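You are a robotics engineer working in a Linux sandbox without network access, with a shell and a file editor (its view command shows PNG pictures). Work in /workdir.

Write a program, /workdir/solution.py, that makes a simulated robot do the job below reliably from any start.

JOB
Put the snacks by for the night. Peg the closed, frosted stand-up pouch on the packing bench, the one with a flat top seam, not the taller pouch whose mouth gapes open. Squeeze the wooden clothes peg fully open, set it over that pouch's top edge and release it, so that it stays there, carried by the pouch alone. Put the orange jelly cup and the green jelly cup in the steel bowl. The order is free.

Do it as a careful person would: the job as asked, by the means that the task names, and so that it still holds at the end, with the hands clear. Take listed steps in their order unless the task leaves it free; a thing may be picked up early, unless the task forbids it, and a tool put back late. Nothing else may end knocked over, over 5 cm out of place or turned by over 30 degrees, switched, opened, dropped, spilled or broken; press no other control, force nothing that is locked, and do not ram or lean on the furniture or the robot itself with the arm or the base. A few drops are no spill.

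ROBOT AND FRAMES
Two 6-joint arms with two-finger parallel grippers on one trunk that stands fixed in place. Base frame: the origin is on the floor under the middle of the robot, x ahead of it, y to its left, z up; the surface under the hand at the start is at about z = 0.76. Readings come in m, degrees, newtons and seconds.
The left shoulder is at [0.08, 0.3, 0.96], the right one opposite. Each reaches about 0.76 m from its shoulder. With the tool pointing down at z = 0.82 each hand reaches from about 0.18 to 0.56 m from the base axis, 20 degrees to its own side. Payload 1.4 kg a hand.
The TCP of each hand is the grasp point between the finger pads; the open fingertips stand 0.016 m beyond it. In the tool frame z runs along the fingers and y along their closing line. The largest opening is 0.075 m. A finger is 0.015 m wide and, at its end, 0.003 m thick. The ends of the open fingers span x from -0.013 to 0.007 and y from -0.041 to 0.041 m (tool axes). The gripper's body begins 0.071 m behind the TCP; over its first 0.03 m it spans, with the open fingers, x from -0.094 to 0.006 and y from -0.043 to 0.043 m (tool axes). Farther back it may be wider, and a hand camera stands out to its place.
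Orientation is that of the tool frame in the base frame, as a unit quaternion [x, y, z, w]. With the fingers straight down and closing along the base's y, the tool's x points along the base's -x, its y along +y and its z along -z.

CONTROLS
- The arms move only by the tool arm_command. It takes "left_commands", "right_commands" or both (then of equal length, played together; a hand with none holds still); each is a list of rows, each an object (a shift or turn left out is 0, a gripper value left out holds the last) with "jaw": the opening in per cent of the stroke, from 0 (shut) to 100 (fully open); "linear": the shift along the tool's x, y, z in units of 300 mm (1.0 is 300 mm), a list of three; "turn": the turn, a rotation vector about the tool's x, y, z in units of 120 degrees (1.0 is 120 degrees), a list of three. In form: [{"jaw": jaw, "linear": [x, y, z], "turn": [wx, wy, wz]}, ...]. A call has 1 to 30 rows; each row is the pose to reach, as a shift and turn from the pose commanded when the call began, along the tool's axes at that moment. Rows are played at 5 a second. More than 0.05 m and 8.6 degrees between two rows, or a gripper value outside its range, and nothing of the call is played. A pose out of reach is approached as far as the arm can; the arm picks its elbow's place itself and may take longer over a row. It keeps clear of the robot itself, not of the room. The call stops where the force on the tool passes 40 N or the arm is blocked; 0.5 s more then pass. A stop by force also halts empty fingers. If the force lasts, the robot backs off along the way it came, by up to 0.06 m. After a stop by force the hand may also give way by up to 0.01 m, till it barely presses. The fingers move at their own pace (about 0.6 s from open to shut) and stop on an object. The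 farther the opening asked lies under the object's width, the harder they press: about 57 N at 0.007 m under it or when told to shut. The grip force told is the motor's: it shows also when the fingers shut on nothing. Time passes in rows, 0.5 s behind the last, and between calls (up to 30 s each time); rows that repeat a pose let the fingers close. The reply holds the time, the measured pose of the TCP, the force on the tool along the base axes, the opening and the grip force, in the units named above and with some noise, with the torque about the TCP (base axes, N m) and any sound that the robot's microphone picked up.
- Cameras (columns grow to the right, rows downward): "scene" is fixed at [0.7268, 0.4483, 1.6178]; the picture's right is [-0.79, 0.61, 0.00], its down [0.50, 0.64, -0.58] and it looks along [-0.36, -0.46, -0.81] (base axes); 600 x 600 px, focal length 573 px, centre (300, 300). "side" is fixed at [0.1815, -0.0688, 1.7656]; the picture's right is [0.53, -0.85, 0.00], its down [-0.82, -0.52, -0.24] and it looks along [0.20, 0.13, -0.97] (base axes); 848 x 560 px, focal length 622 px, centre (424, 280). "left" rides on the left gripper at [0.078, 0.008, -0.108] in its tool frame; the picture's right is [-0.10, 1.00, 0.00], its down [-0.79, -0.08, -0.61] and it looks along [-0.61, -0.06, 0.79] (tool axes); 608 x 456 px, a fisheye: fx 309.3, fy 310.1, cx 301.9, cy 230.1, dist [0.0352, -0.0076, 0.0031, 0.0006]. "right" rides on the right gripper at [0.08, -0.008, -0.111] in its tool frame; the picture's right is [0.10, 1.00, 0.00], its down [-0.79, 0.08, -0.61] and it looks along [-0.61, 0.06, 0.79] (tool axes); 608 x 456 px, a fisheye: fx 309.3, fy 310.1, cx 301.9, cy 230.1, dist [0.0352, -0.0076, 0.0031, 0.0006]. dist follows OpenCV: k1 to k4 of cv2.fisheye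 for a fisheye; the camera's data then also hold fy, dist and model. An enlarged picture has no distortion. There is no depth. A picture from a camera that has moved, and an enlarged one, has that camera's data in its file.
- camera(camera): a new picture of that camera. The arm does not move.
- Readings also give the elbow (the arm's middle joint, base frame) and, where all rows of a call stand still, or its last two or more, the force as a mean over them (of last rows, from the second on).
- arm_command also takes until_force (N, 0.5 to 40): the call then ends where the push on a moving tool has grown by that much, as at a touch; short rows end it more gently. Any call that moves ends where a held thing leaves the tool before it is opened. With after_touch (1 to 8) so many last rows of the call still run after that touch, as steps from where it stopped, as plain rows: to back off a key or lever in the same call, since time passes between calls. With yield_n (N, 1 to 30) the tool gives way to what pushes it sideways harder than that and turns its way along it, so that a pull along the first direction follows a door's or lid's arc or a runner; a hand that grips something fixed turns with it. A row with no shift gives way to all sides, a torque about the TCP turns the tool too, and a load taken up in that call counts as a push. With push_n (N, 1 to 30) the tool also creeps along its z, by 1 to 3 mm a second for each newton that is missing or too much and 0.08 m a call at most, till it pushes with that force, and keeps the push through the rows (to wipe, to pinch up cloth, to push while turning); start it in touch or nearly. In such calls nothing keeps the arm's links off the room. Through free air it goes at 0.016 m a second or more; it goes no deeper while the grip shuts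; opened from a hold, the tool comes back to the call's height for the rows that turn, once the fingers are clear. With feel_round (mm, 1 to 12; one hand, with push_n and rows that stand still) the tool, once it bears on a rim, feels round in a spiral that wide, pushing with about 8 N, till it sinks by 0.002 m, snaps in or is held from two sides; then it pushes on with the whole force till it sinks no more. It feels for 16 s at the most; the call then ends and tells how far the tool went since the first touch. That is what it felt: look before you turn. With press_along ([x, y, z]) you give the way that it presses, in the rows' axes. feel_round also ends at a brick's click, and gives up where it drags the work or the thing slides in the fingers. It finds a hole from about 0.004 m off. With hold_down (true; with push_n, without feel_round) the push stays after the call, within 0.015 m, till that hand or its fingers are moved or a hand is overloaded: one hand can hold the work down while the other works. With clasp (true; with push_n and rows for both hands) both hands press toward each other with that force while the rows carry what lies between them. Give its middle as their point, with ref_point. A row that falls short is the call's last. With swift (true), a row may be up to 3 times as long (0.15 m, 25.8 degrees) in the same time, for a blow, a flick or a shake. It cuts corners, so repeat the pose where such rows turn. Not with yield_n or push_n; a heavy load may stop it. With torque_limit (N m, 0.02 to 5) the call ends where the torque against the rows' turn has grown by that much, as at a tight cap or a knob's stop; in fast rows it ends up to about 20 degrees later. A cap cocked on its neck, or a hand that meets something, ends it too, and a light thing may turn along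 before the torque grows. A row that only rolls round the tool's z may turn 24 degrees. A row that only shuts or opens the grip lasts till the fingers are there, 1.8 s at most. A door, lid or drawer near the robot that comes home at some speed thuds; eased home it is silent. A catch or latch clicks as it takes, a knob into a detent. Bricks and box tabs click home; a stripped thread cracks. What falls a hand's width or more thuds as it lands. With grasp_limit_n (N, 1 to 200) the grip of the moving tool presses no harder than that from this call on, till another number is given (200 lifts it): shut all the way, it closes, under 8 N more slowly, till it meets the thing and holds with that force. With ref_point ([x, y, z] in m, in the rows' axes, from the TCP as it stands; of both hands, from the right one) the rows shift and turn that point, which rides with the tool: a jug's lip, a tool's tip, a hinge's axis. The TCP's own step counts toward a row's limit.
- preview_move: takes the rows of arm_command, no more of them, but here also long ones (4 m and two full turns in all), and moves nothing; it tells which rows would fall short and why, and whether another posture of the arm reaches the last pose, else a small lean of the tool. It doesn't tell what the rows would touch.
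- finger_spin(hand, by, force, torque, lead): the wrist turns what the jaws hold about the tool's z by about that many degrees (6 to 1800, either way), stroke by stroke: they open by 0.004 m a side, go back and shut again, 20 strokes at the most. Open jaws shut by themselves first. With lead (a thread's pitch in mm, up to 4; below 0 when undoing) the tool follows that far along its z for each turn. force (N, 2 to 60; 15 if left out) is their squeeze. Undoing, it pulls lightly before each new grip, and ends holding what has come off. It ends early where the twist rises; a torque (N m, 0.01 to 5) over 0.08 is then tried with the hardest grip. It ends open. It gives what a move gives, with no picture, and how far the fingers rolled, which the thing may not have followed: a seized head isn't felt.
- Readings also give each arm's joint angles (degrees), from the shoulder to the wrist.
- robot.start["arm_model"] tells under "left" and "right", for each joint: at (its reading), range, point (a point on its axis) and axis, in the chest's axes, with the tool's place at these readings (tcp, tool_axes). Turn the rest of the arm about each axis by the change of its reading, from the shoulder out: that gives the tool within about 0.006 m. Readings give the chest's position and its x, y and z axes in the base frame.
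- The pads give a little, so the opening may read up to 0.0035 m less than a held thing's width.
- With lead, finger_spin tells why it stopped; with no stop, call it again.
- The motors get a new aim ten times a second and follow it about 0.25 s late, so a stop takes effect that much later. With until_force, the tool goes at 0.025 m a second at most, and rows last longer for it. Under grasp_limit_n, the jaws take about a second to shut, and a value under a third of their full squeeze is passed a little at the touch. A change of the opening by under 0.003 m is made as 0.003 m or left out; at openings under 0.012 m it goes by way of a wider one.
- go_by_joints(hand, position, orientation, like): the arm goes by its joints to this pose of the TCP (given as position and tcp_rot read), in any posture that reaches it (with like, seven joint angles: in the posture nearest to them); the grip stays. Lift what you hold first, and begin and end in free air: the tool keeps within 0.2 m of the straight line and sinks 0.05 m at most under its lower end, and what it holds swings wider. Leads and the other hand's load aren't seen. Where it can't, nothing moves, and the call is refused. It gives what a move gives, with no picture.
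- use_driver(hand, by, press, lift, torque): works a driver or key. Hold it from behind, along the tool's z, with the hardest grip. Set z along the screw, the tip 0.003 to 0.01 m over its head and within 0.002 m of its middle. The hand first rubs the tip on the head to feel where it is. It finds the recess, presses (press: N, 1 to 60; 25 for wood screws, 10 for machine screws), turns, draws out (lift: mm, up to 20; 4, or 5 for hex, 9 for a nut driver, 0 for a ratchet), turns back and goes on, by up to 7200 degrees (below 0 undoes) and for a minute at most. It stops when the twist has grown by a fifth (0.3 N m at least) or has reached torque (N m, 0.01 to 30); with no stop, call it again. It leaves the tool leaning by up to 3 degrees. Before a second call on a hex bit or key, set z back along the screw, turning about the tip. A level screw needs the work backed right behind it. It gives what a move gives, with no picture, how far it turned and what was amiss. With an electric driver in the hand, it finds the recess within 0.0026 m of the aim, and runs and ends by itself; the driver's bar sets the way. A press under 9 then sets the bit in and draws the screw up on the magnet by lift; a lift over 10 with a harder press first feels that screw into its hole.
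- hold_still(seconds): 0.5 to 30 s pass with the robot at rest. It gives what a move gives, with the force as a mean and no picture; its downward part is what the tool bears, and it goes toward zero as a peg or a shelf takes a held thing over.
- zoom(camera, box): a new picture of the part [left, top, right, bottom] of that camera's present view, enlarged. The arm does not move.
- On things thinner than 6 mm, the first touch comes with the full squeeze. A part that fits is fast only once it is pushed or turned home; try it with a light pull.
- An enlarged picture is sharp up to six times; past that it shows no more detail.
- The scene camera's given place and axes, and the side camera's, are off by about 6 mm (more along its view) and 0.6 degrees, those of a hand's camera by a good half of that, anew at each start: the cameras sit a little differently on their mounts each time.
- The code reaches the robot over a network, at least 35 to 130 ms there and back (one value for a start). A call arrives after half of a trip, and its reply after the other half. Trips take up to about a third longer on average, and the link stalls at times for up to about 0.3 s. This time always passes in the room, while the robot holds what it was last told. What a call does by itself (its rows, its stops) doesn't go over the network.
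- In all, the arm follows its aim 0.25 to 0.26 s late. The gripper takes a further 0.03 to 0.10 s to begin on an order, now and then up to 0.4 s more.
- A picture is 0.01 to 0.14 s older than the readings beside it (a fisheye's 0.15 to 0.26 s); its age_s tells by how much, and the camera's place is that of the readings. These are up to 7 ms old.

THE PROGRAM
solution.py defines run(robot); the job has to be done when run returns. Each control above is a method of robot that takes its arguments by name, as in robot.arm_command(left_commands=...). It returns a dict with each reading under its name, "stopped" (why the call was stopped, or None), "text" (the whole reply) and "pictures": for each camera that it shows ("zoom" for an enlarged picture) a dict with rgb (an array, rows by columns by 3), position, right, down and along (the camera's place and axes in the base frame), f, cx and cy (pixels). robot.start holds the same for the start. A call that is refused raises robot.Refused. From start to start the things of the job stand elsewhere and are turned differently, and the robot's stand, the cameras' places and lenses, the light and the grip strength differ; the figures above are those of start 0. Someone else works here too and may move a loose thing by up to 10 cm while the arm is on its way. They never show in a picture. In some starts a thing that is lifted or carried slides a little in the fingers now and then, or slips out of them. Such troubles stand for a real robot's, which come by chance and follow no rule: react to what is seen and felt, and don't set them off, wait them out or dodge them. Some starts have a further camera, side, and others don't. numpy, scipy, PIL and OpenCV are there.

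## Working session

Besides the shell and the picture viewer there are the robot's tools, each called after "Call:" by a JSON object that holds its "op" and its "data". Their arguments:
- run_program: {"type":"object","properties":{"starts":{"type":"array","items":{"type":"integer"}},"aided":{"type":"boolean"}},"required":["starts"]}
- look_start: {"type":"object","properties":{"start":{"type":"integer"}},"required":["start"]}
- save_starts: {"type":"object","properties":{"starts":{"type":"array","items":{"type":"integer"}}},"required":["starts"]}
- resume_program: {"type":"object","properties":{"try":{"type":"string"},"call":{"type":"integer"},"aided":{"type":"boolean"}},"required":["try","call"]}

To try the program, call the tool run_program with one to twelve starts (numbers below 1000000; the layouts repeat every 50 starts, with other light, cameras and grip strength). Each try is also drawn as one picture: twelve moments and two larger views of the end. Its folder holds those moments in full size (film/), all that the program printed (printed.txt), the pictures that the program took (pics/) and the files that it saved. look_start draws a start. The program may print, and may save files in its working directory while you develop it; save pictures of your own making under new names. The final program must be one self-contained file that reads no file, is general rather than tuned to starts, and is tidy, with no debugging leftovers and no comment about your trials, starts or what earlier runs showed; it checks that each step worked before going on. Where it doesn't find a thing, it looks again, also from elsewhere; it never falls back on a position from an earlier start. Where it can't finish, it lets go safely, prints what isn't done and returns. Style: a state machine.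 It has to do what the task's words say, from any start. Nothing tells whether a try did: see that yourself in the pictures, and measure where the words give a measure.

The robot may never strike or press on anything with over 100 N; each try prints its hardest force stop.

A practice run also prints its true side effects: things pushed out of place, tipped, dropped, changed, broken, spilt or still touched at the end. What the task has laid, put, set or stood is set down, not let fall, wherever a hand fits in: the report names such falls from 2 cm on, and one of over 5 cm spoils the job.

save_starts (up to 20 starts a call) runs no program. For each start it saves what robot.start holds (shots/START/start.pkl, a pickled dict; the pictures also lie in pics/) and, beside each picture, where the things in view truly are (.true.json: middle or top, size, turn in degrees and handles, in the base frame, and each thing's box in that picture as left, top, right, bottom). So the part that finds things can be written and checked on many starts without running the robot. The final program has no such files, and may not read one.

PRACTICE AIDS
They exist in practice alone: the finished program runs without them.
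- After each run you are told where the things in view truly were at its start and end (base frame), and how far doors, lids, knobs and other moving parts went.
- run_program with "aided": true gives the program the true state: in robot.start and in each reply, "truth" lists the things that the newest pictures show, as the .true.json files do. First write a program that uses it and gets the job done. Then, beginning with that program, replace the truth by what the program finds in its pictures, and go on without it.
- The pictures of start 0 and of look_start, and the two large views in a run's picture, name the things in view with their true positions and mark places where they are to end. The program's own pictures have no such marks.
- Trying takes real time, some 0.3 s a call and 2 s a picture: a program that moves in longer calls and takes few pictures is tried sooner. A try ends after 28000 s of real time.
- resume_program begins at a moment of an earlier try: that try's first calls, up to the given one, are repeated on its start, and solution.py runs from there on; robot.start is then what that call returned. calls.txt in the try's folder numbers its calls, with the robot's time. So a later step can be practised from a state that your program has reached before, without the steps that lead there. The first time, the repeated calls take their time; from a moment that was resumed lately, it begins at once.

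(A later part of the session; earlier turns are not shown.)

View /workdir/v/a.png

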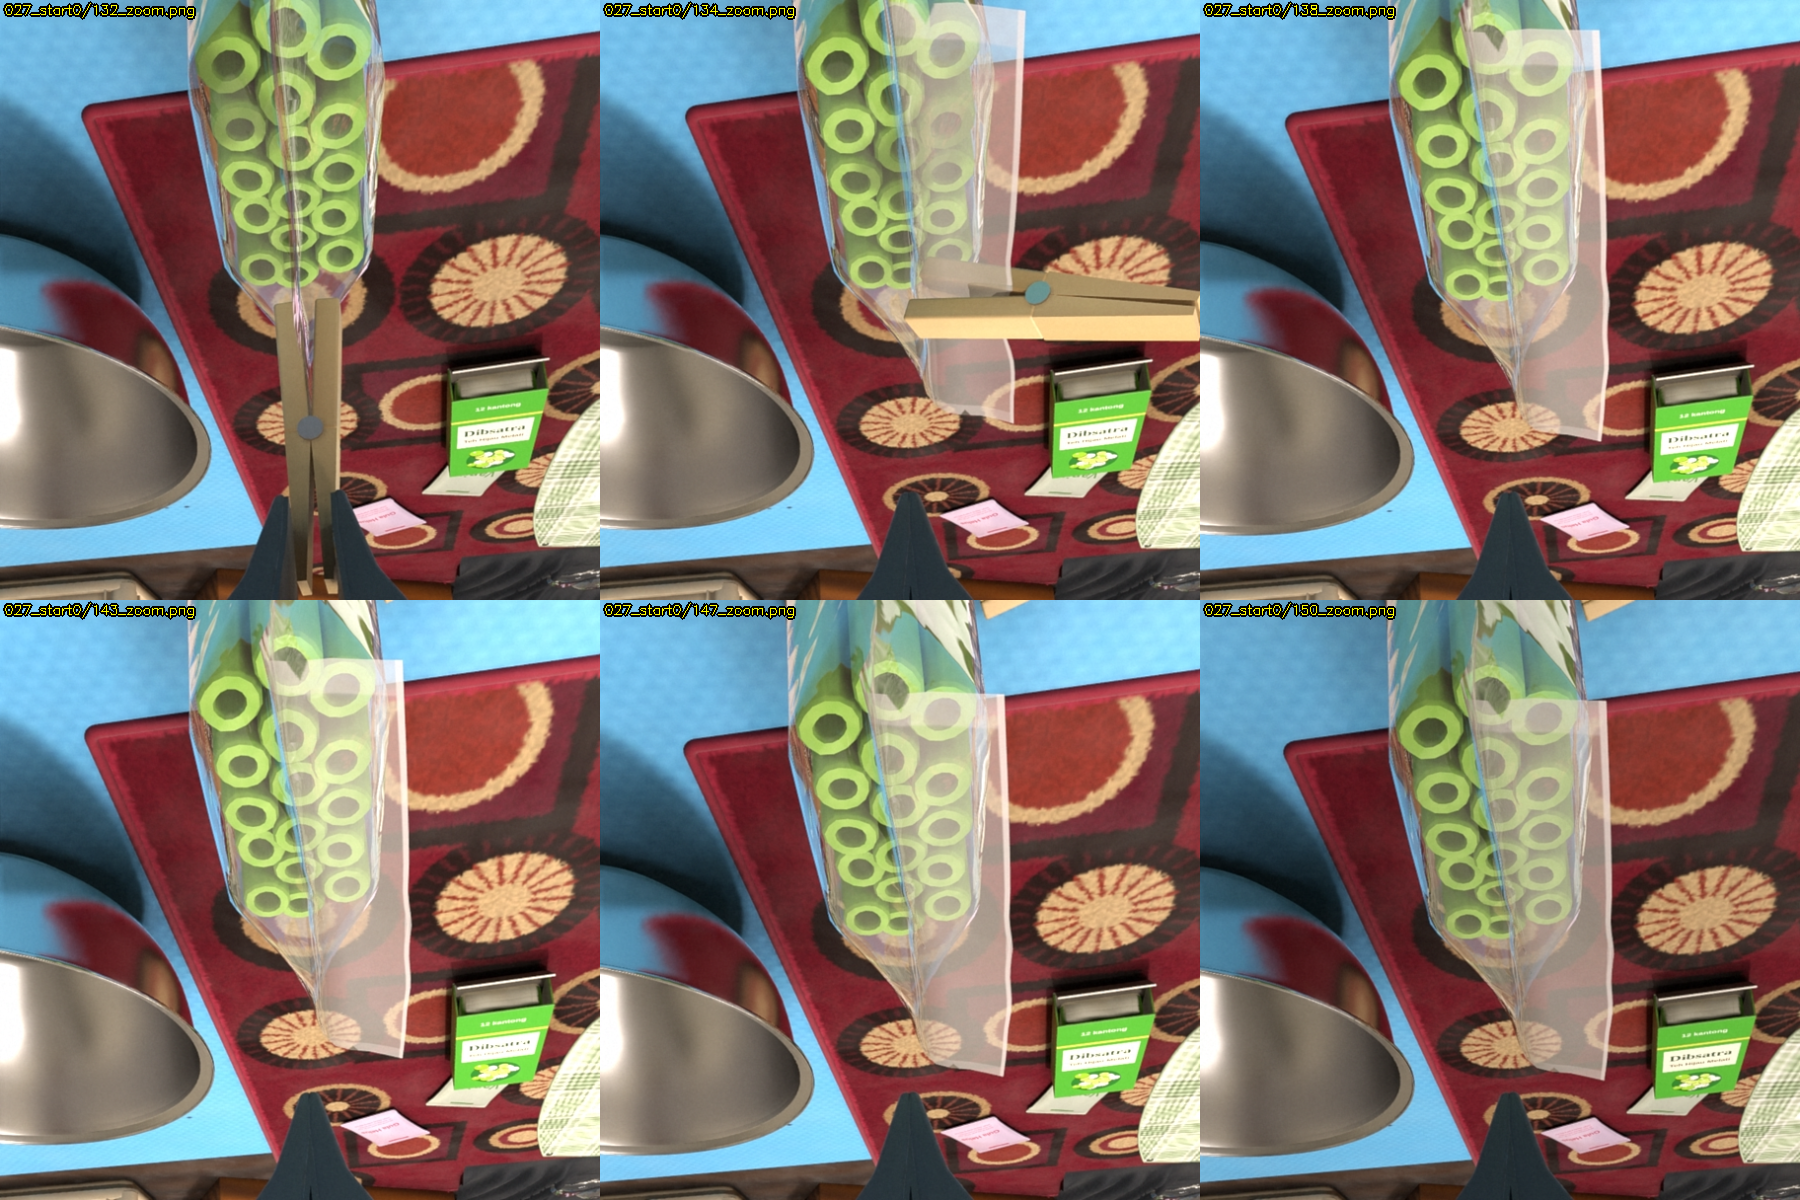

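```bash
cd /workdir && ls && wc -l src/*.py && cat src/a_geometry.py src/c_arm.py
```

```text
__pycache__
build.sh
dev.py
e1.py
e2.py
e3.py
e4.py
e5.py
e6.py
e7.py
e8.py
e9.py
exp.sh
exp_head.py
kin.py
lab.py
mont.py
pics
rings.pkl
runs
shots
show.py
solution.py
src
start0
t1.py
t10.py
t11.py
t12.py
t13.py
t2.py
t3.py
t4.py
t5.py
t6.py
t7.py
t8.py
t9.py
truth.py
v
  115 src/a_geometry.py
  336 src/b_vision.py
  210 src/c_arm.py
  229 src/d_plan.py
  361 src/e_job.py
   77 src/z_debug.py
 1328 total
"""Puts both jelly cups in the steel bowl and pegs the closed wafer-roll pouch.

Poses are 4 x 4 matrices in the base frame. Lengths are in metres, angles in degrees.
"""
import itertools

import cv2
import numpy as np
from scipy.ndimage import binary_fill_holes, map_coordinates
from scipy.optimize import least_squares
from scipy.spatial.transform import Rotation

# ------------------------------------------------------------------ geometry

X, Y, Z = 0, 1, 2
UP = np.array([0.0, 0.0, 1.0])
norm, inverse = np.linalg.norm, np.linalg.inv


def pose(position, rotation=np.eye(3)):
    position = np.asarray(position, float)
    result = np.zeros(np.broadcast_shapes(position.shape[:-1], rotation.shape[:-2]) + (4, 4))
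    result[..., :3, :3], result[..., :3, 3], result[..., 3, 3] = rotation, position, 1
    return result


def shift(x=0.0, y=0.0, z=0.0):
    return pose(np.stack(np.broadcast_arrays(x, y, z), -1))


def turn(axis, degrees):
    angle = np.radians(degrees)
    result = pose(np.zeros(np.shape(angle) + (3,)))
    i, j = (axis + 1) % 3, (axis + 2) % 3
    result[..., i, i] = result[..., j, j] = np.cos(angle)
    result[..., j, i], result[..., i, j] = np.sin(angle), -np.sin(angle)
    return result


def twist(step):
    """The pose for a shift (first three numbers) and a rotation vector (last three)."""
    return pose(step[:3], Rotation.from_rotvec(step[3:], degrees=True).as_matrix())


def untwist(frame):
    return np.r_[frame[:3, 3], Rotation.from_matrix(frame[:3, :3]).as_rotvec(degrees=True)]


def at(frame):
    return frame[..., :3, 3]


def carry(frame, points):
    """Points given in a frame, expressed in that frame's parent."""
    return np.asarray(points) @ np.swapaxes(frame[..., :3, :3], -1, -2) + at(frame)[..., None, :]


def heading(frame):
    return np.degrees(np.arctan2(frame[1, X], frame[0, X]))


def level(frame, height):
    """The frame stood upright at a height, with its place and heading kept."""
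    return shift(frame[X, 3], frame[Y, 3], height) @ turn(Z, heading(frame))


def apart(a, b):
    """The level distance between two poses."""
    return norm(at(a)[..., :2] - at(b)[..., :2], axis=-1)


def grid(*values):
    """All combinations of the values, one array for each argument."""
    return np.array(list(itertools.product(*values)), float).T


def circle(radius, height=0.0, count=36):
    return carry(turn(Z, np.arange(count) * 360 / count), [[radius, 0, height]])[:, 0]


# ------------------------------------------------------------------ the things of the job

BENCH = 0.76

# Jelly cup: stands on its flange. Origin in the middle of the flange.
CUP = [circle(0.0195, 0.0005),
       np.r_[circle(0.0145, 0.001), circle(0.012, 0.016), circle(0.007, 0.0225)]]

# Bowl: part of a sphere with a flat bottom. Origin in the middle of the rim.
BOWL_RIM, BOWL_SPHERE, BOWL_HEIGHT, BOWL_DEPTH = 0.1, 0.094, 0.09, 0.087

# Peg: origin at the hinge, x toward the mouth, y along the hinge.
PEG_HALF, PEG_OPEN = np.array([0.036, 0.005, 0.006]), 12.0

# Closed pouch: origin amid the upper ends of its wafer rolls, x along the seam.
ROLLS_HEIGHT, SEAM_TOP, POUCH_HALF = 0.1045, 0.0555, np.array([0.065, 0.024, 0.08])
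ROLL_ENDS = 0.001 * np.array([
    [-29.7, -12.5, -1.3], [-14.0, -11.7, -0.8], [0.3, -11.7, 0.0], [13.5, -10.7, -1.3],
    [32.0, -11.0, 1.3], [-38.0, 0.7, 0.1], [-21.2, -0.3, -0.3], [-8.6, 1.3, 0.7],
    [7.2, 0.4, 1.0], [23.2, -0.8, -1.3], [36.8, -1.2, -0.2], [-31.1, 11.5, -0.8],
    [-14.5, 11.3, 1.1], [0.1, 11.8, 0.2], [14.5, 10.5, 0.8], [29.4, 12.3, 0.7]])

# Heat sealer, only an obstacle: half size of its base, and its raised lever seen from there.
SEALER_HALF = np.array([0.16, 0.04, 0.04])
SEALER_LEVER = shift(-0.017, 0, 0.102) @ turn(Y, 20)


def peg_slats(opening=0.0):
    """The peg's two slats as convex pieces."""
    profile = [(0.036, 0), (0.036, 0.006), (-0.036, 0.006), (-0.036, 0.004), (0, 0)]
    slat = np.array([(x, y, z) for x, z in profile for y in (-0.005, 0.005)])
    slat = carry(turn(Y, -opening / 2), slat)
    return [slat, slat * [1, 1, -1]]


# ------------------------------------------------------------------ the arms

class Setback(Exception):
    """A step did not work; the job goes on from a safe state."""


UPPER_ARM, FOREARM, WRIST, CRANK, HAND = 0.264, (0.245, 0.06), 0.074, 0.044, 0.1663
LIMITS = np.array([[-148, 173], [-88, 118], [2, 175], [-88, 88], [2, 178], [-118, 118]])
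PLAY = np.array([0.17, 0.52, 0.24, 0.24, 0.2, 0.3])  # how far each joint stops short of its aim
HOME = np.array([-5.0, 3, 82, 78, 90, 0])
STROKE = 0.075
CAMERA = np.array([0.08, 0, -0.11])
FINGERS_DOWN = turn(Y, 180)

# Balls that cover the hand: x, y, z in the tool frame and radius. A finger's y counts from its pad.
FINGER_BALLS = 0.001 * np.array([
    (4, 2, 14, 2), (-4, 2, 14, 2), (3, 3, 4, 3.5), (-13, 3, 4, 3.5), (2, 5, -8, 5), (-23, 5, -8, 5),
    (-1, 8, -25, 8), (-22, 8, -25, 9), (-45, 8, -28, 8), (-5, 12, -45, 12), (-33, 12, -45, 13),
    (-60, 10, -42, 11), (-85, 10, -48, 10)])
BODY_BALLS = 0.001 * np.array(
    [(x, y, -68, 25) for x in (-76, -44, -12) for y in (-38, 0, 38)]
    + [(-44, 0, z, 38) for z in (-110, -150, -190, -230)]
    + [(-85, 0, -100, 25), (25, 0, -126, 16), (55, 0, -122, 16), (87, 0, -119, 28)])


class Arm:
    """Kinematics, body model and motion of one arm."""

    def __init__(self, link, name):
        self.link, self.name, self.side = link, name, 1 if name == 'left' else -1
        self.command, self.lead = self.tool, np.zeros(6)  # lead: how far the aim is into each joint's play
        self.held = None

    @property
    def tool(self):
        readings = self.link.readings
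        rotation = Rotation.from_quat(readings[f'{self.name}_tcp_rot']).as_matrix()
        return pose(readings[f'{self.name}_position'], rotation)

    @property
    def joints(self):
        return self.solve(self.tool)[0]

    @property
    def width(self):
        return self.link.readings[f'{self.name}_width']

    def frames(self, joints):
        """The frames of shoulder, elbow, wrist, knuckle and tool."""
        q, side = np.moveaxis(joints, -1, 0), self.side
        shoulder = shift(0.06, 0.3 * side, 0.96) @ turn(Z, -side * q[0]) @ shift(0.02)
        elbow = shoulder @ turn(Y, q[1]) @ shift(z=UPPER_ARM)
        wrist = elbow @ turn(Y, q[2] - 90) @ shift(FOREARM[0], 0, FOREARM[1])
        knuckle = wrist @ turn(Y, q[3]) @ shift(WRIST)
        tool = knuckle @ turn(Z, side * (q[4] - 90)) @ turn(X, -side * q[5]) @ turn(Y, 90) @ shift(CRANK, 0, HAND)
        return shoulder, elbow, wrist, knuckle, tool

    def solve(self, tool):
        """Joint angles for tool poses, and the slack left: degrees to a limit or millimetres of reach."""
        knuckle = at(tool @ shift(-CRANK, 0, -HAND)) - [0.06, 0.3 * self.side, 0.96]
        yaw = np.degrees(np.arctan2(knuckle[..., Y], knuckle[..., X]))
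        local = turn(Z, -yaw) @ tool
        pitch = np.arctan2(-local[..., Z, Z], local[..., X, Z])
        out = norm(knuckle[..., :2], axis=-1) - 0.02 - WRIST * np.cos(pitch)
        up = knuckle[..., Z] + WRIST * np.sin(pitch)
        span, fore = np.hypot(out, up), np.hypot(*FOREARM)
        bend = np.arccos(np.clip((span ** 2 - UPPER_ARM ** 2 - fore ** 2) / (2 * UPPER_ARM * fore), -1, 1))
        lift = np.degrees(np.arctan2(out, up) - np.arctan2(fore * np.sin(bend), UPPER_ARM + fore * np.cos(bend)))
        elbow = np.degrees(bend + np.arctan2(FOREARM[1], FOREARM[0]))
        swing = np.degrees(np.arcsin(np.clip(local[..., Y, Z], -1, 1)))
        rest = turn(Z, -swing) @ turn(Y, -np.degrees(pitch)) @ local @ turn(Y, -90)
        roll = np.degrees(np.arctan2(rest[..., Z, Y], rest[..., Y, Y]))
        joints = np.stack([-self.side * yaw, lift, elbow, np.degrees(pitch) + 90 - lift - elbow,
                           90 + self.side * swing, -self.side * roll], -1)
        room = np.minimum(joints - LIMITS[:, 0], LIMITS[:, 1] - joints).min(-1)
        return joints, np.minimum(room, 1000 * (UPPER_ARM + fore - span))

    def balls(self, joints, width, load=None):
        """Middles and radii of balls that cover the hand and its load, then nine for the limbs."""
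        shoulder, elbow, wrist, knuckle, tool = self.frames(joints)
        finger = FINGER_BALLS + [0, width / 2, 0, 0]
        hand = np.r_[np.stack([finger, finger * [1, -1, 1, 1]], 1).reshape(-1, 4), BODY_BALLS]
        if load is not None:
            hand = np.r_[hand, load.balls]
        limbs = [at(a) + (at(b) - at(a)) * share for a, b in ((shoulder, elbow), (elbow, wrist))
                 for share in (0.25, 0.5, 0.75, 1)] + [at(knuckle @ shift(z=0.065))]
        radii = np.r_[hand[:, 3] + 0.04 * norm(hand[:, :3], axis=1), np.full(len(limbs), 0.055)]
        return np.concatenate([carry(tool, hand[:, :3]), np.stack(limbs, -2)], -2), radii

    def play(self, poses, jaw=None, **options):
        """Sends the poses as rows. Returns why the robot stopped, or None."""
        for first in range(0, len(poses), 30):
            steps = [untwist(inverse(self.command) @ target) for target in poses[first:first + 30]]
            rows = [{'linear': list(step[:3] / 0.3), 'turn': list(step[3:] / 120)} for step in steps]
            if jaw is not None:
                rows[0]['jaw'] = jaw
            stopped = self.link.move(**{f'{self.name}_commands': rows}, **options)
            if stopped:
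                self.command, self.lead = self.tool, np.zeros(6)
                return stopped
            aims = np.array([self.command, *poses[first:first + 30]])
            for change in np.diff(self.solve(aims)[0], axis=0):
                self.lead = np.clip(self.lead + change, -PLAY, PLAY)
            self.command = aims[-1]
        return None

    def follow(self, stations, pace=1.0, **options):
        """Goes through the joint positions, easing in and out. Returns why it stopped, or None."""
        path = through([self.solve(self.command)[0], *stations], 40)
        tools = self.frames(path)[-1]
        steps = np.array([untwist(step) for step in inverse(tools[:-1]) @ tools[1:]])
        rows = np.maximum(norm(steps[:, :3], axis=1) / 0.03, norm(steps[:, 3:], axis=1) / 5.2) / pace
        clock = np.r_[0, np.cumsum(rows + 1e-9)]
        count = int(clock[-1]) + 1
        times = clock[-1] * (1 - np.cos(np.pi * np.r_[1:count + 1, count] / count)) / 2
        joints = np.stack([np.interp(times, clock, angle) for angle in path.T], -1)
        return self.play(self.frames(joints)[-1], **options)

    def advance(self, changes, pace=0.5, **options):
        """Turns the joints by a series of changes, aiming farther by the play of those that reverse."""
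        aims, lead = [self.solve(self.command)[0]], self.lead
        for change in changes:
            slack = np.where(abs(change) > 0.005, np.sign(change) * PLAY - lead, 0)
            aims += [aims[-1] + slack, aims[-1] + slack + change]
            lead = lead + slack
        return self.follow(aims[1:], pace, **options)

    def line(self, goal, pace=0.5, **options):
        """Goes straight to a pose."""
        start = self.tool
        step = untwist(inverse(start) @ goal)
        count = int(norm(step[:3]) / 0.015) + 1
        path, slack = self.solve(np.array([start @ twist(step * k / count) for k in range(count + 1)]))
        if slack[-1] < 0:
            raise Setback(f'the {self.name} arm cannot reach')
        return self.advance(np.diff(path, axis=0) * (np.ptp(path, axis=0) > 0.07), pace, **options)

    def creep(self, point, rise, across, shove):
        """Moves a point of the tool up and along a level direction; the wrist alone makes the latter."""
        here = self.joints
        change = self.solve(shift(z=rise) @ self.tool)[0] - here
        spots = at(self.frames(here + np.r_[np.zeros((1, 6)), 0.1 * np.eye(6)])[-1] @ point)
        effect = (spots[1:] - spots[0]) @ across / 0.1 * [0, 0, 0, 1, 1, 0]
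        effect[abs(effect) < 0.45 * abs(effect).max()] = 0
        return self.advance([change + shove * effect / (effect @ effect)], 0.2)

    def place(self, goal, within=0.002, pace=0.5):
        """Goes straight to a pose and corrects until the readings agree."""
        for _ in range(5):
            error = untwist(inverse(self.tool) @ goal)
            if norm(error[:3]) < within and norm(error[3:]) < 1.5:
                return
            stopped = self.line(goal, pace)
            if stopped:
                raise Setback(f'the {self.name} arm stopped: {stopped}')

    def grip(self, width, force=200):
        self.play([self.command] * 3, 100 * width / STROKE, grasp_limit_n=force)
        return self.width


def through(stations, count):
    """Evenly spaced joint positions along a chain of stations."""
    legs = [np.linspace(a, b, count, endpoint=False) for a, b in zip(stations, stations[1:])]
    return np.concatenate([*legs, stations[-1:]])


class Link:
    """The robot's latest readings, and its cameras with their corrections."""

    def __init__(self, robot):
        self.robot, self.readings = robot, robot.start
        self.arms = {name: Arm(self, name) for name in ('left', 'right')}
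        pictures = robot.start['pictures']
        self.fixed = [name for name in ('side', 'scene') if name in pictures]
        self.gains = {name: white_balance(picture) for name, picture in pictures.items()}
        self.lenses = {name: Lens(picture) for name, picture in pictures.items()}
        self.mounts = {name: inverse(arm.tool) @ self.lenses[name].frame for name, arm in self.arms.items()}
        self.offsets = {name: np.zeros(3) for name in pictures}  # of a hand's camera: in the tool frame

    def move(self, **arguments):
        self.readings = self.robot.arm_command(**arguments)
        return self.readings['stopped']

    def correct(self, camera, frame):
        axes = self.arms[camera].tool[:3, :3] if camera in self.arms else np.eye(3)
        return pose(axes @ self.offsets[camera]) @ frame

    def lens(self, camera):
        lens = Lens(self.lenses[camera].data)
        if camera in self.arms:
            lens.frame = self.arms[camera].tool @ self.mounts[camera]
        lens.frame = self.correct(camera, lens.frame)
        return lens

    def look(self, camera, point=None, radius=None):
        """A new picture: the whole view, or enlarged around a point."""
        if point is None:
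            picture = self.robot.camera(camera=camera)['pictures'][camera]
        else:
            lens = self.lens(camera)
            half = np.clip(radius * lens.scale(point), 20, lens.size.min() / 2)
            middle = np.clip(lens.project(point), half, lens.size - half)
            box = [int(edge) for edge in (*(middle - half), *(middle + half))]
            picture = self.robot.zoom(camera=camera, box=box)['pictures']['zoom']
        view = View(picture, self.gains[camera])
        view.frame = self.correct(camera, view.frame)
        return view
```

```bash
cd /workdir && cat src/d_plan.py && cat exp_head.py e9.py exp.sh
```

```text
# ------------------------------------------------------------------ planning

CUPS = ('green', 'orange')
BOXES = {  # boxes that cover each thing: frame and half size
    'green': [(shift(z=0.011), (0.018, 0.018, 0.012))],
    'orange': [(shift(z=0.011), (0.018, 0.018, 0.012))],
    'peg': [(shift(), PEG_HALF)],
    'pouch': [(shift(z=SEAM_TOP - 0.08), (0.066, 0.003, 0.08)), (shift(z=SEAM_TOP - 0.098), (0.064, 0.024, 0.062))],
    'sealer': [(shift(), SEALER_HALF + 0.015), (SEALER_LEVER, (0.18, 0.04, 0.035))],
}
SHELF = shift(0.02, 0, 0.8), (0.11, 0.4, 0.16)  # carries the arms


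def box_distance(frame, half, points):
    beyond = abs(carry(inverse(frame), points)) - half
    return norm(np.maximum(beyond, 0), axis=-1) + np.minimum(beyond.max(-1), 0)


def distance_to(name, frame, points):
    if name != 'bowl':
        return np.min([box_distance(frame @ part, half, points) for part, half in BOXES[name]], 0)
    local = points - at(frame)
    out, up = norm(local[..., :2], axis=-1), local[..., Z]
    wall = abs(np.minimum(BOWL_SPHERE - np.hypot(out, up + 0.003), up + BOWL_DEPTH))
    return np.minimum(np.hypot(out - 0.097, up) - 0.003, np.where(up < 0, wall, 1))


class Held:
    """A thing in a hand, with its pose in the tool frame."""

    def __init__(self, name, grip, squeezed=False):
        self.name, self.grip, self.squeezed = name, grip, squeezed
        if name == 'peg':
            middles, radius = grid(np.linspace(-0.03, 0.03, 5), [0], [0]).T, 0.006
        else:
            middles, radius = np.r_[circle(0.015, 0.003, 8), [[0, 0, 0.017]]], 0.005
        self.balls = np.c_[carry(grip, middles), np.full(len(middles), radius)]


class Planner:
    """Knows where the things stand, and picks poses and routes that keep clear of them."""

    def __init__(self, arms):
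        self.arms = arms
        self.places = {}
        self.map_frame, self.bare = shift(0.5, 0, BENCH), np.zeros((201, 201), np.uint8)

    def other(self, arm):
        return next(other for other in self.arms.values() if other is not arm)

    def map_bench(self, view):
        self.bare |= view.flatten(view.colour('bench'), self.map_frame, 0.5, 0.005) > 0.5

    def bare_around(self, points):
        """How far the bench is bare around points on it."""
        reach = cv2.distanceTransform(cv2.morphologyEx(self.bare, cv2.MORPH_CLOSE, disc(3)), cv2.DIST_L2, 5)
        cells = (points - at(self.map_frame))[..., 1::-1] / 0.005 + 100
        return 0.005 * map_coordinates(reach, np.moveaxis(cells, -1, 0), order=1)

    def room(self, points, skip=()):
        """The distance from points to the nearest thing."""
        gaps = [distance_to(name, frame, points) for name, frame in self.places.items() if name not in skip]
        return np.min([np.ones(points.shape[:-1]), *gaps], 0)

    def clearance(self, arm, joints, width, skip=()):
        """The arm's least gap to anything; skipping the bench spares only fingertips and load."""
        middles, radii = arm.balls(joints, width, None if 'load' in skip else arm.held)
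        gaps = np.minimum(self.room(middles, skip),
                          middles[..., Z] - BENCH + 0.025 * ('bench' in skip) * (radii < 0.009))
        gaps[..., :-9] = np.minimum(gaps[..., :-9], box_distance(*SHELF, middles[..., :-9, :]))
        if 'arm' not in skip:
            other = self.other(arm)
            gaps = np.minimum(gaps, ball_distance(middles, *other.balls(other.joints, other.width, other.held)) - 0.015)
        return (gaps - radii).min(-1)

    def merit(self, arm, paths, width, skip=(), need=0.006, want=0.03):
        """Rates candidate paths (candidate, step, pose) by slack and clearance; -inf where unfit."""
        joints, slack = arm.solve(paths)
        slack, merit = slack.min(1), np.full(len(paths), -np.inf)
        reachable = np.flatnonzero(slack > 3)
        for some in np.array_split(reachable, len(reachable) // 300 + 1):
            gap = self.clearance(arm, joints[some], width, skip).min(1, initial=1)
            merit[some] = np.where(gap > need, 2 * np.minimum(gap / want, 1) + np.minimum(slack[some] / 18, 1) * 1.5
                                   - 3.5, -np.inf)
        return merit

    def route(self, arm, goal, skip=()):
        """The shortest of a few chains of joint positions to the goal that keeps clear."""
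        start = arm.joints
        need = min(0.035, *self.clearance(arm, np.array([start, goal]), arm.width, skip)) - 0.004
        lifts = np.array([(0, -a, -b, 0, 0, 0) for a, b in ((0, 0), (8, 0), (8, 8), (20, 0), (15, 15), (32, 10))])
        chains = [[start, start + a, *middle, goal + b, goal] for middle in ([], [HOME]) for a in lifts for b in lifts]
        chains.sort(key=lambda chain: norm(np.diff(chain, axis=0) * [1, 1, 1, 0.5, 0.5, 0.3], axis=1).sum())
        best = 0.002, None
        for chain in chains:
            path = through(chain, 15)
            gap = self.clearance(arm, path, arm.width, skip).min()
            if gap > min(need, best[0]) and arm.solve(arm.frames(path)[-1])[1].min() > 0:
                if gap > need:
                    return chain[1:]
                best = gap, chain[1:]
        if best[1] is None:
            raise Setback(f'no clear way for the {arm.name} arm')
        return best[1]

    def vantage(self, arm, point, cost, distances=(0.26, 0.32), skip=()):
        """A pose well clear of everything from which the hand's camera sees a point."""
        yaw, tilt, roll, aim, away = grid(range(-135, 136, 15), range(0, 61, 10), range(-90, 91, 30), (8, 20), distances)
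        sights = pose(point) @ turn(Z, yaw) @ FINGERS_DOWN @ turn(Y, -tilt) @ turn(Z, roll)
        tools = sights @ shift(z=-away) @ turn(Y, aim) @ pose(-CAMERA)
        rays = carry(sights, grid([0], [0], -np.linspace(0.02, 0.25, 12)).T)
        merit = self.merit(arm, tools[:, None], arm.width, need=0.035, want=0.07)
        merit -= cost(-sights[:, :3, Z]) + 3 * (self.room(rays, skip).min(1) < 0.025)
        merit -= norm(arm.solve(tools)[0] - arm.joints, axis=1) / 200
        return pick(merit, tools)

    def grasp(self, arm, name):
        """The tool's pose on a cup, or on the mouth half of the peg."""
        if name == 'peg':
            yaw, tilt, roll = grid((0, 180), range(-35, 36, 5), (-14, -7, 0, 7, 14))
            spots, height, cost = shift(0.02, 0, -PEG_HALF[Z]), 0.0015, abs(tilt) / 40 + yaw / 600 + abs(roll) / 10
        else:
            yaw, tilt, roll = grid(range(0, 360, 10), range(-20, 41, 10), [0])
            spots, height, cost = shift(0.0), 0.005, abs(tilt - 20) / 60
        axes = turn(Z, yaw) @ FINGERS_DOWN @ turn(X, roll) @ turn(Y, -tilt)
        corners = [(x, y, z) for x, z in ((0.006, 0), (-0.005, 0), (-0.024, -0.02)) for y in (-0.008, 0.008)]
        tips = shift(z=height - carry(axes, corners)[..., Z].min(1)) @ axes @ shift(z=-0.016)
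        pads = carry(tips, [(-0.001, 0, 0.011)])[:, 0] * [1, 1, 0]
        tools = self.places[name] @ spots @ pose(-pads) @ tips
        merit = self.merit(arm, tools[:, None] @ shift(z=-np.array([0, 0.025, 0.05])), OPENING[name], (name, 'bench'))
        return pick(merit - cost - abs(arm.solve(tools)[0][:, 5]) / 300, tools)

    def into_bowl(self, arm, grip, skip=()):
        """The tool's pose for letting go of a cup just over the inside of the bowl, and the way in."""
        bowl = self.places['bowl']
        outward = at(bowl) - at(arm.frames(HOME)[0])
        facing = pose(at(bowl)) @ turn(Z, np.degrees(np.arctan2(outward[Y], outward[X])))
        out, aside, yaw, tilt, roll = grid((0, -0.018, -0.033, -0.045, -0.055, -0.063), (-0.022, 0, 0.022), (-20, 0, 20),
                                           range(10, 61, 5), (-110, -90, -60, -30, 0, 30, 60, 90, 110))
        axes = turn(Z, yaw) @ FINGERS_DOWN @ turn(Y, -tilt) @ turn(Z, roll)
        cups = axes @ grip
        cups = shift(out, aside) @ pose(-carry(cups, [(0, 0, 0.008)])[:, 0]) @ cups
        points = carry(cups, np.concatenate([piece[::3] for piece in CUP]))
        floor = np.maximum(-0.003 - np.sqrt(np.maximum(BOWL_SPHERE ** 2 - (points[..., :2] ** 2).sum(-1), 0)), -BOWL_DEPTH)
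        height = (floor - points[..., Z]).max(1) + 0.006
        tools = facing @ shift(z=height) @ cups @ inverse(grip)
        ways = shift(z=np.array([0, 0.02, 0.05, 0.09])) @ tools[:, None] @ shift(z=-np.array([0, 0, 0.01, 0.025]))
        merit = self.merit(arm, ways, OPENING['green'] - 0.008, ('bench', 'load', *skip), need=0.0, want=0.015)
        merit -= (height + BOWL_DEPTH) / 0.015 + (1 - cups[:, Z, Z]) + 0.3 * (aside == 0)
        return pick(merit, ways)

    def onto_bench(self, arm, near):
        """The tool's pose for setting its load on bare bench, close to a point."""
        x, y, yaw, tilt = grid(np.arange(0.3, 0.51, 0.025), np.arange(-0.25, 0.26, 0.03), range(-120, 121, 20),
                               range(-30, 31, 10))
        spots = shift(x, y, BENCH)
        free = np.minimum(self.bare_around(at(spots)), self.room(at(spots) + 0.01 * UP) - 0.01)
        spots, free, yaw, tilt = (values[free > 0.04] for values in (spots, free, yaw, tilt))
        loads = turn(Z, yaw) @ FINGERS_DOWN @ turn(Y, -tilt) @ arm.held.grip
        loads = pose(-at(loads)) @ loads
        shape = np.concatenate(peg_slats() if arm.held.name == 'peg' else CUP)
        height = -carry(loads, shape)[..., Z].min(1)
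        tools = spots @ shift(z=height) @ loads @ inverse(arm.held.grip)
        cost = norm(at(spots)[:, :2] - near, axis=1) / 0.15 + height / 0.004 - np.minimum(free, 0.08) / 0.03
        some = np.argsort(cost)[:1500]
        ways = shift(z=np.array([0, 0.06])) @ tools[some, None]
        return pick(self.merit(arm, ways, OPENING[arm.held.name], ('bench',)) - cost[some], tools[some])

    def onto_pouch(self, arm, grip):
        """The peg's pose on the seam, in the pouch's frame."""
        flip, along, lean, tip, skew = grid((0, 180), (0.01, 0.02, 0.03), range(-18, 19, 6), (-5, 0, 5), (-4, 0, 4))
        seats = (turn(Z, flip) @ shift(-along, 0, SEAM_TOP) @ turn(Z, 90 + skew) @ turn(Y, 90 + tip) @ turn(Z, lean)
                 @ shift(PEG_DEPTH - PEG_HALF[X]))
        tools = self.places['pouch'] @ seats @ inverse(grip)
        ways = np.stack([tools, shift(z=PEG_DEPTH + 0.015) @ tools, tools @ shift(z=-0.03)], 1)
        merit = self.merit(arm, ways, 0.02, ('peg', 'arm', 'load'), want=0.02)
        merit -= abs(lean) / 12 + along / 0.04 + (abs(tip) + abs(skew)) / 6 + 2 * (1 - self.rolls_in_sight(ways[:, 1]))
        return pick(merit, seats)

    def rolls_in_sight(self, tool):
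        """The share of the roll ends that a hand's camera has in its picture."""
        ends = carry(inverse(tool) @ self.places['pouch'], ROLL_ENDS) - CAMERA
        return np.mean(ends[..., X] < 0.02 * ends[..., Z], -1)

    def meeting(self, giver, taker, grip):
        """The peg's pose for passing it from the giver's hold to the taker's grip on its tails."""
        random = np.random.default_rng(0)
        pegs = pose(random.uniform((0.3, -0.2, 0.84), (0.48, 0.15, 1.02), (40000, 3)),
                    Rotation.random(40000, random_state=random).as_matrix())
        gives = pegs[:, None] @ inverse(giver.held.grip) @ shift(z=-np.array([0, 0.05]))
        takes = pegs[:, None] @ inverse(grip) @ shift(z=-np.array([0, 0.06]))
        sight = at(pegs) - at(takes[:, 0] @ pose(CAMERA))
        fit = (giver.solve(gives)[1].min(1) > 8) & (taker.solve(takes)[1].min(1) > 8) & (sight[:, Z] < -0.04)
        pegs, gives, takes, sight = pegs[fit], gives[fit], takes[fit], sight[fit]
        behind = at(pegs) + sight * ((BENCH - at(pegs)[:, Z]) / sight[:, Z])[:, None]
        backdrop = np.minimum(self.bare_around(behind),
                              self.room(np.linspace(at(pegs), behind, 6, axis=1)).min(1))
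        merit = (self.merit(giver, gives, 0.03, ('arm',), 0.025, 0.05) + self.merit(taker, takes, 0.03, ('arm',), 0.025, 0.05)
                 + np.minimum(backdrop, 0.1) / 0.05 - (at(pegs)[:, Z] - BENCH) / 0.2
                 + np.minimum(self.bare_around(at(pegs)), 0.08) / 0.06)
        for k in np.argsort(-merit)[:300]:
            balls = [arm.balls(arm.solve(tools[k, 0])[0], 0.02) for arm, tools in ((giver, gives), (taker, takes))]
            (middles, radii), (others, sizes) = [(m[r > 0.02], r[r > 0.02]) for m, r in balls]
            if np.isfinite(merit[k]) and (ball_distance(middles, others, sizes) - radii).min() > 0.022:
                return pegs[k]
        raise Setback('the hands cannot meet')


def ball_distance(points, middles, radii):
    squares = (points ** 2).sum(-1)[..., None] - 2 * points @ middles.T + (middles ** 2).sum(-1)
    return (np.sqrt(np.maximum(squares, 0)) - radii).min(-1)


def pick(merits, options):
    """The best merit and its option; the merit is -inf if none is fit."""
    if not len(merits):
        return -np.inf, None
    return merits.max(), options[merits.argmax()]


OPENING = {'green': 0.052, 'orange': 0.052, 'peg': 0.028}
PEG_DEPTH = 0.017  # how far the peg's mouth goes over the seam


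def tail_grip(slant):
    """The peg's pose in a hand that pinches its tails, slanting toward the camera's side."""
    return shift(0.003, 0, 0.015) @ turn(Y, slant - 90) @ turn(X, -90) @ shift(0.013)



np.set_printoptions(precision=1, suppress=True, linewidth=200)
def T(o, name): return [t for t in o.get('truth', []) if t['name'].startswith(name)]
def tool_of(o, n): return pose(o[n+'_position'], Rotation.from_quat(o[n+'_tcp_rot']).as_matrix())
def rel(robot, o, n, d, k=1, **kw):
    R = tool_of(o, n)[:3, :3]; v = R.T @ np.array(d)
    return robot.arm_command(**{n+'_commands': [{'linear': list(v*(i+1)/k/0.3)} for i in range(k)]}, **kw)
class Fake:
    def __init__(s, r):
        s.r = r; s.Refused = r.Refused; s.start = dict(r.start); s.start['pictures'] = {}
        for c in ('side', 'scene', 'left', 'right'):
            try: s.start['pictures'][c] = r.camera(camera=c)['pictures'][c]
            except r.Refused: pass
    def __getattr__(s, k):
        f = getattr(s.r, k)
        def g(**kw):
            o = f(**kw)
            if o.get('truth') and o.get('pictures'): s.last = o
            if o.get('stopped'): print('STOP', o['stopped'])
            if 'heard' in o.get('text', ''): print('SOUND')
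            return o
        return g
import pickle
class Probe:
    def __init__(s, robot, run):
        s.robot = Fake(robot); s.job = Job(s.robot); s.L = s.job.link
        d = pickle.load(open(f'/workdir/runs/{run}/state.pkl', 'rb')); s.L.offsets, s.L.gains, s.pouch, s.grip = d['offsets'], d['gains'], d['pouch'], d['grip']
        s.arm = s.job.arms[d['arm']]; s.R = s.arm.tool[:3, :3]; s.P0 = s.pouch.copy()
    def see(s, tag=''):
        arm = s.arm
        view = s.L.look(arm.name, at(arm.tool @ s.grip @ shift(0.028)), 0.06)
        s.pouch, q = fit_pouch(view, match_pouch(view, s.P0, 0.012, [0]), (0.005, 0.005, 0.003, 0.15, 0.5, 1))
        peg, q2 = fit_peg(view, arm.tool @ s.grip, (0.001, 0.001, 0.001, 0.5, 2, 1), PEG_OPEN)
        s.peg = peg
        p = at(inverse(s.pouch) @ peg @ MOUTH) - [0, 0, SEAM_TOP]
        if tag: print(tag, p * 1000, f'{q:.2f} {q2:.2f}', arm.width, [np.round(np.array(t.get('pivot', t['centre'])) * 1000).astype(int).tolist() for t in T(s.robot.last, 'clothes peg jaw') + T(s.robot.last, 'green')], [t.get('tilt') for t in T(s.robot.last, 'green') + T(s.robot.last, 'clothes peg')[-1:]], [t.get('now') for t in T(s.robot.last, 'clothes peg jaw')], s.L.readings[arm.name + '_grasp_force'])
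        return p
    def go(s, goal, tol=(0.003, 0.0004, 0.0015), n=5, pace=0.3):
        for i in range(n):
            p = s.see(); miss = np.array(goal) - p
            if (abs(miss) < tol).all(): break
            s.move(miss, pace)
        return p

    def move(s, miss, pace=0.3):
        m = s.grip @ MOUTH
        goal = at(s.arm.tool @ m) + s.pouch[:3, :3] @ miss
        s.arm.line(pose(goal - s.R @ at(m), s.R), pace)
def run(robot):
    P = Probe(robot, '019_start0'); arm = P.arm
    arm.lead = PLAY * [0, -1, 1, -1, 0, 0]
    P.see('soft')
    arm.grip(0, 28); p = P.see('squeezed')
    for i in range(7):
        arm.creep(P.grip @ MOUTH, -0.003, P.pouch[:3, Y], 0); p = P.see(f'F{P.L.readings["left_contact_force"][2]}')
#!/bin/sh
cd /workdir; cat src/[a-e]_*.py exp_head.py $1 > solution.py
```

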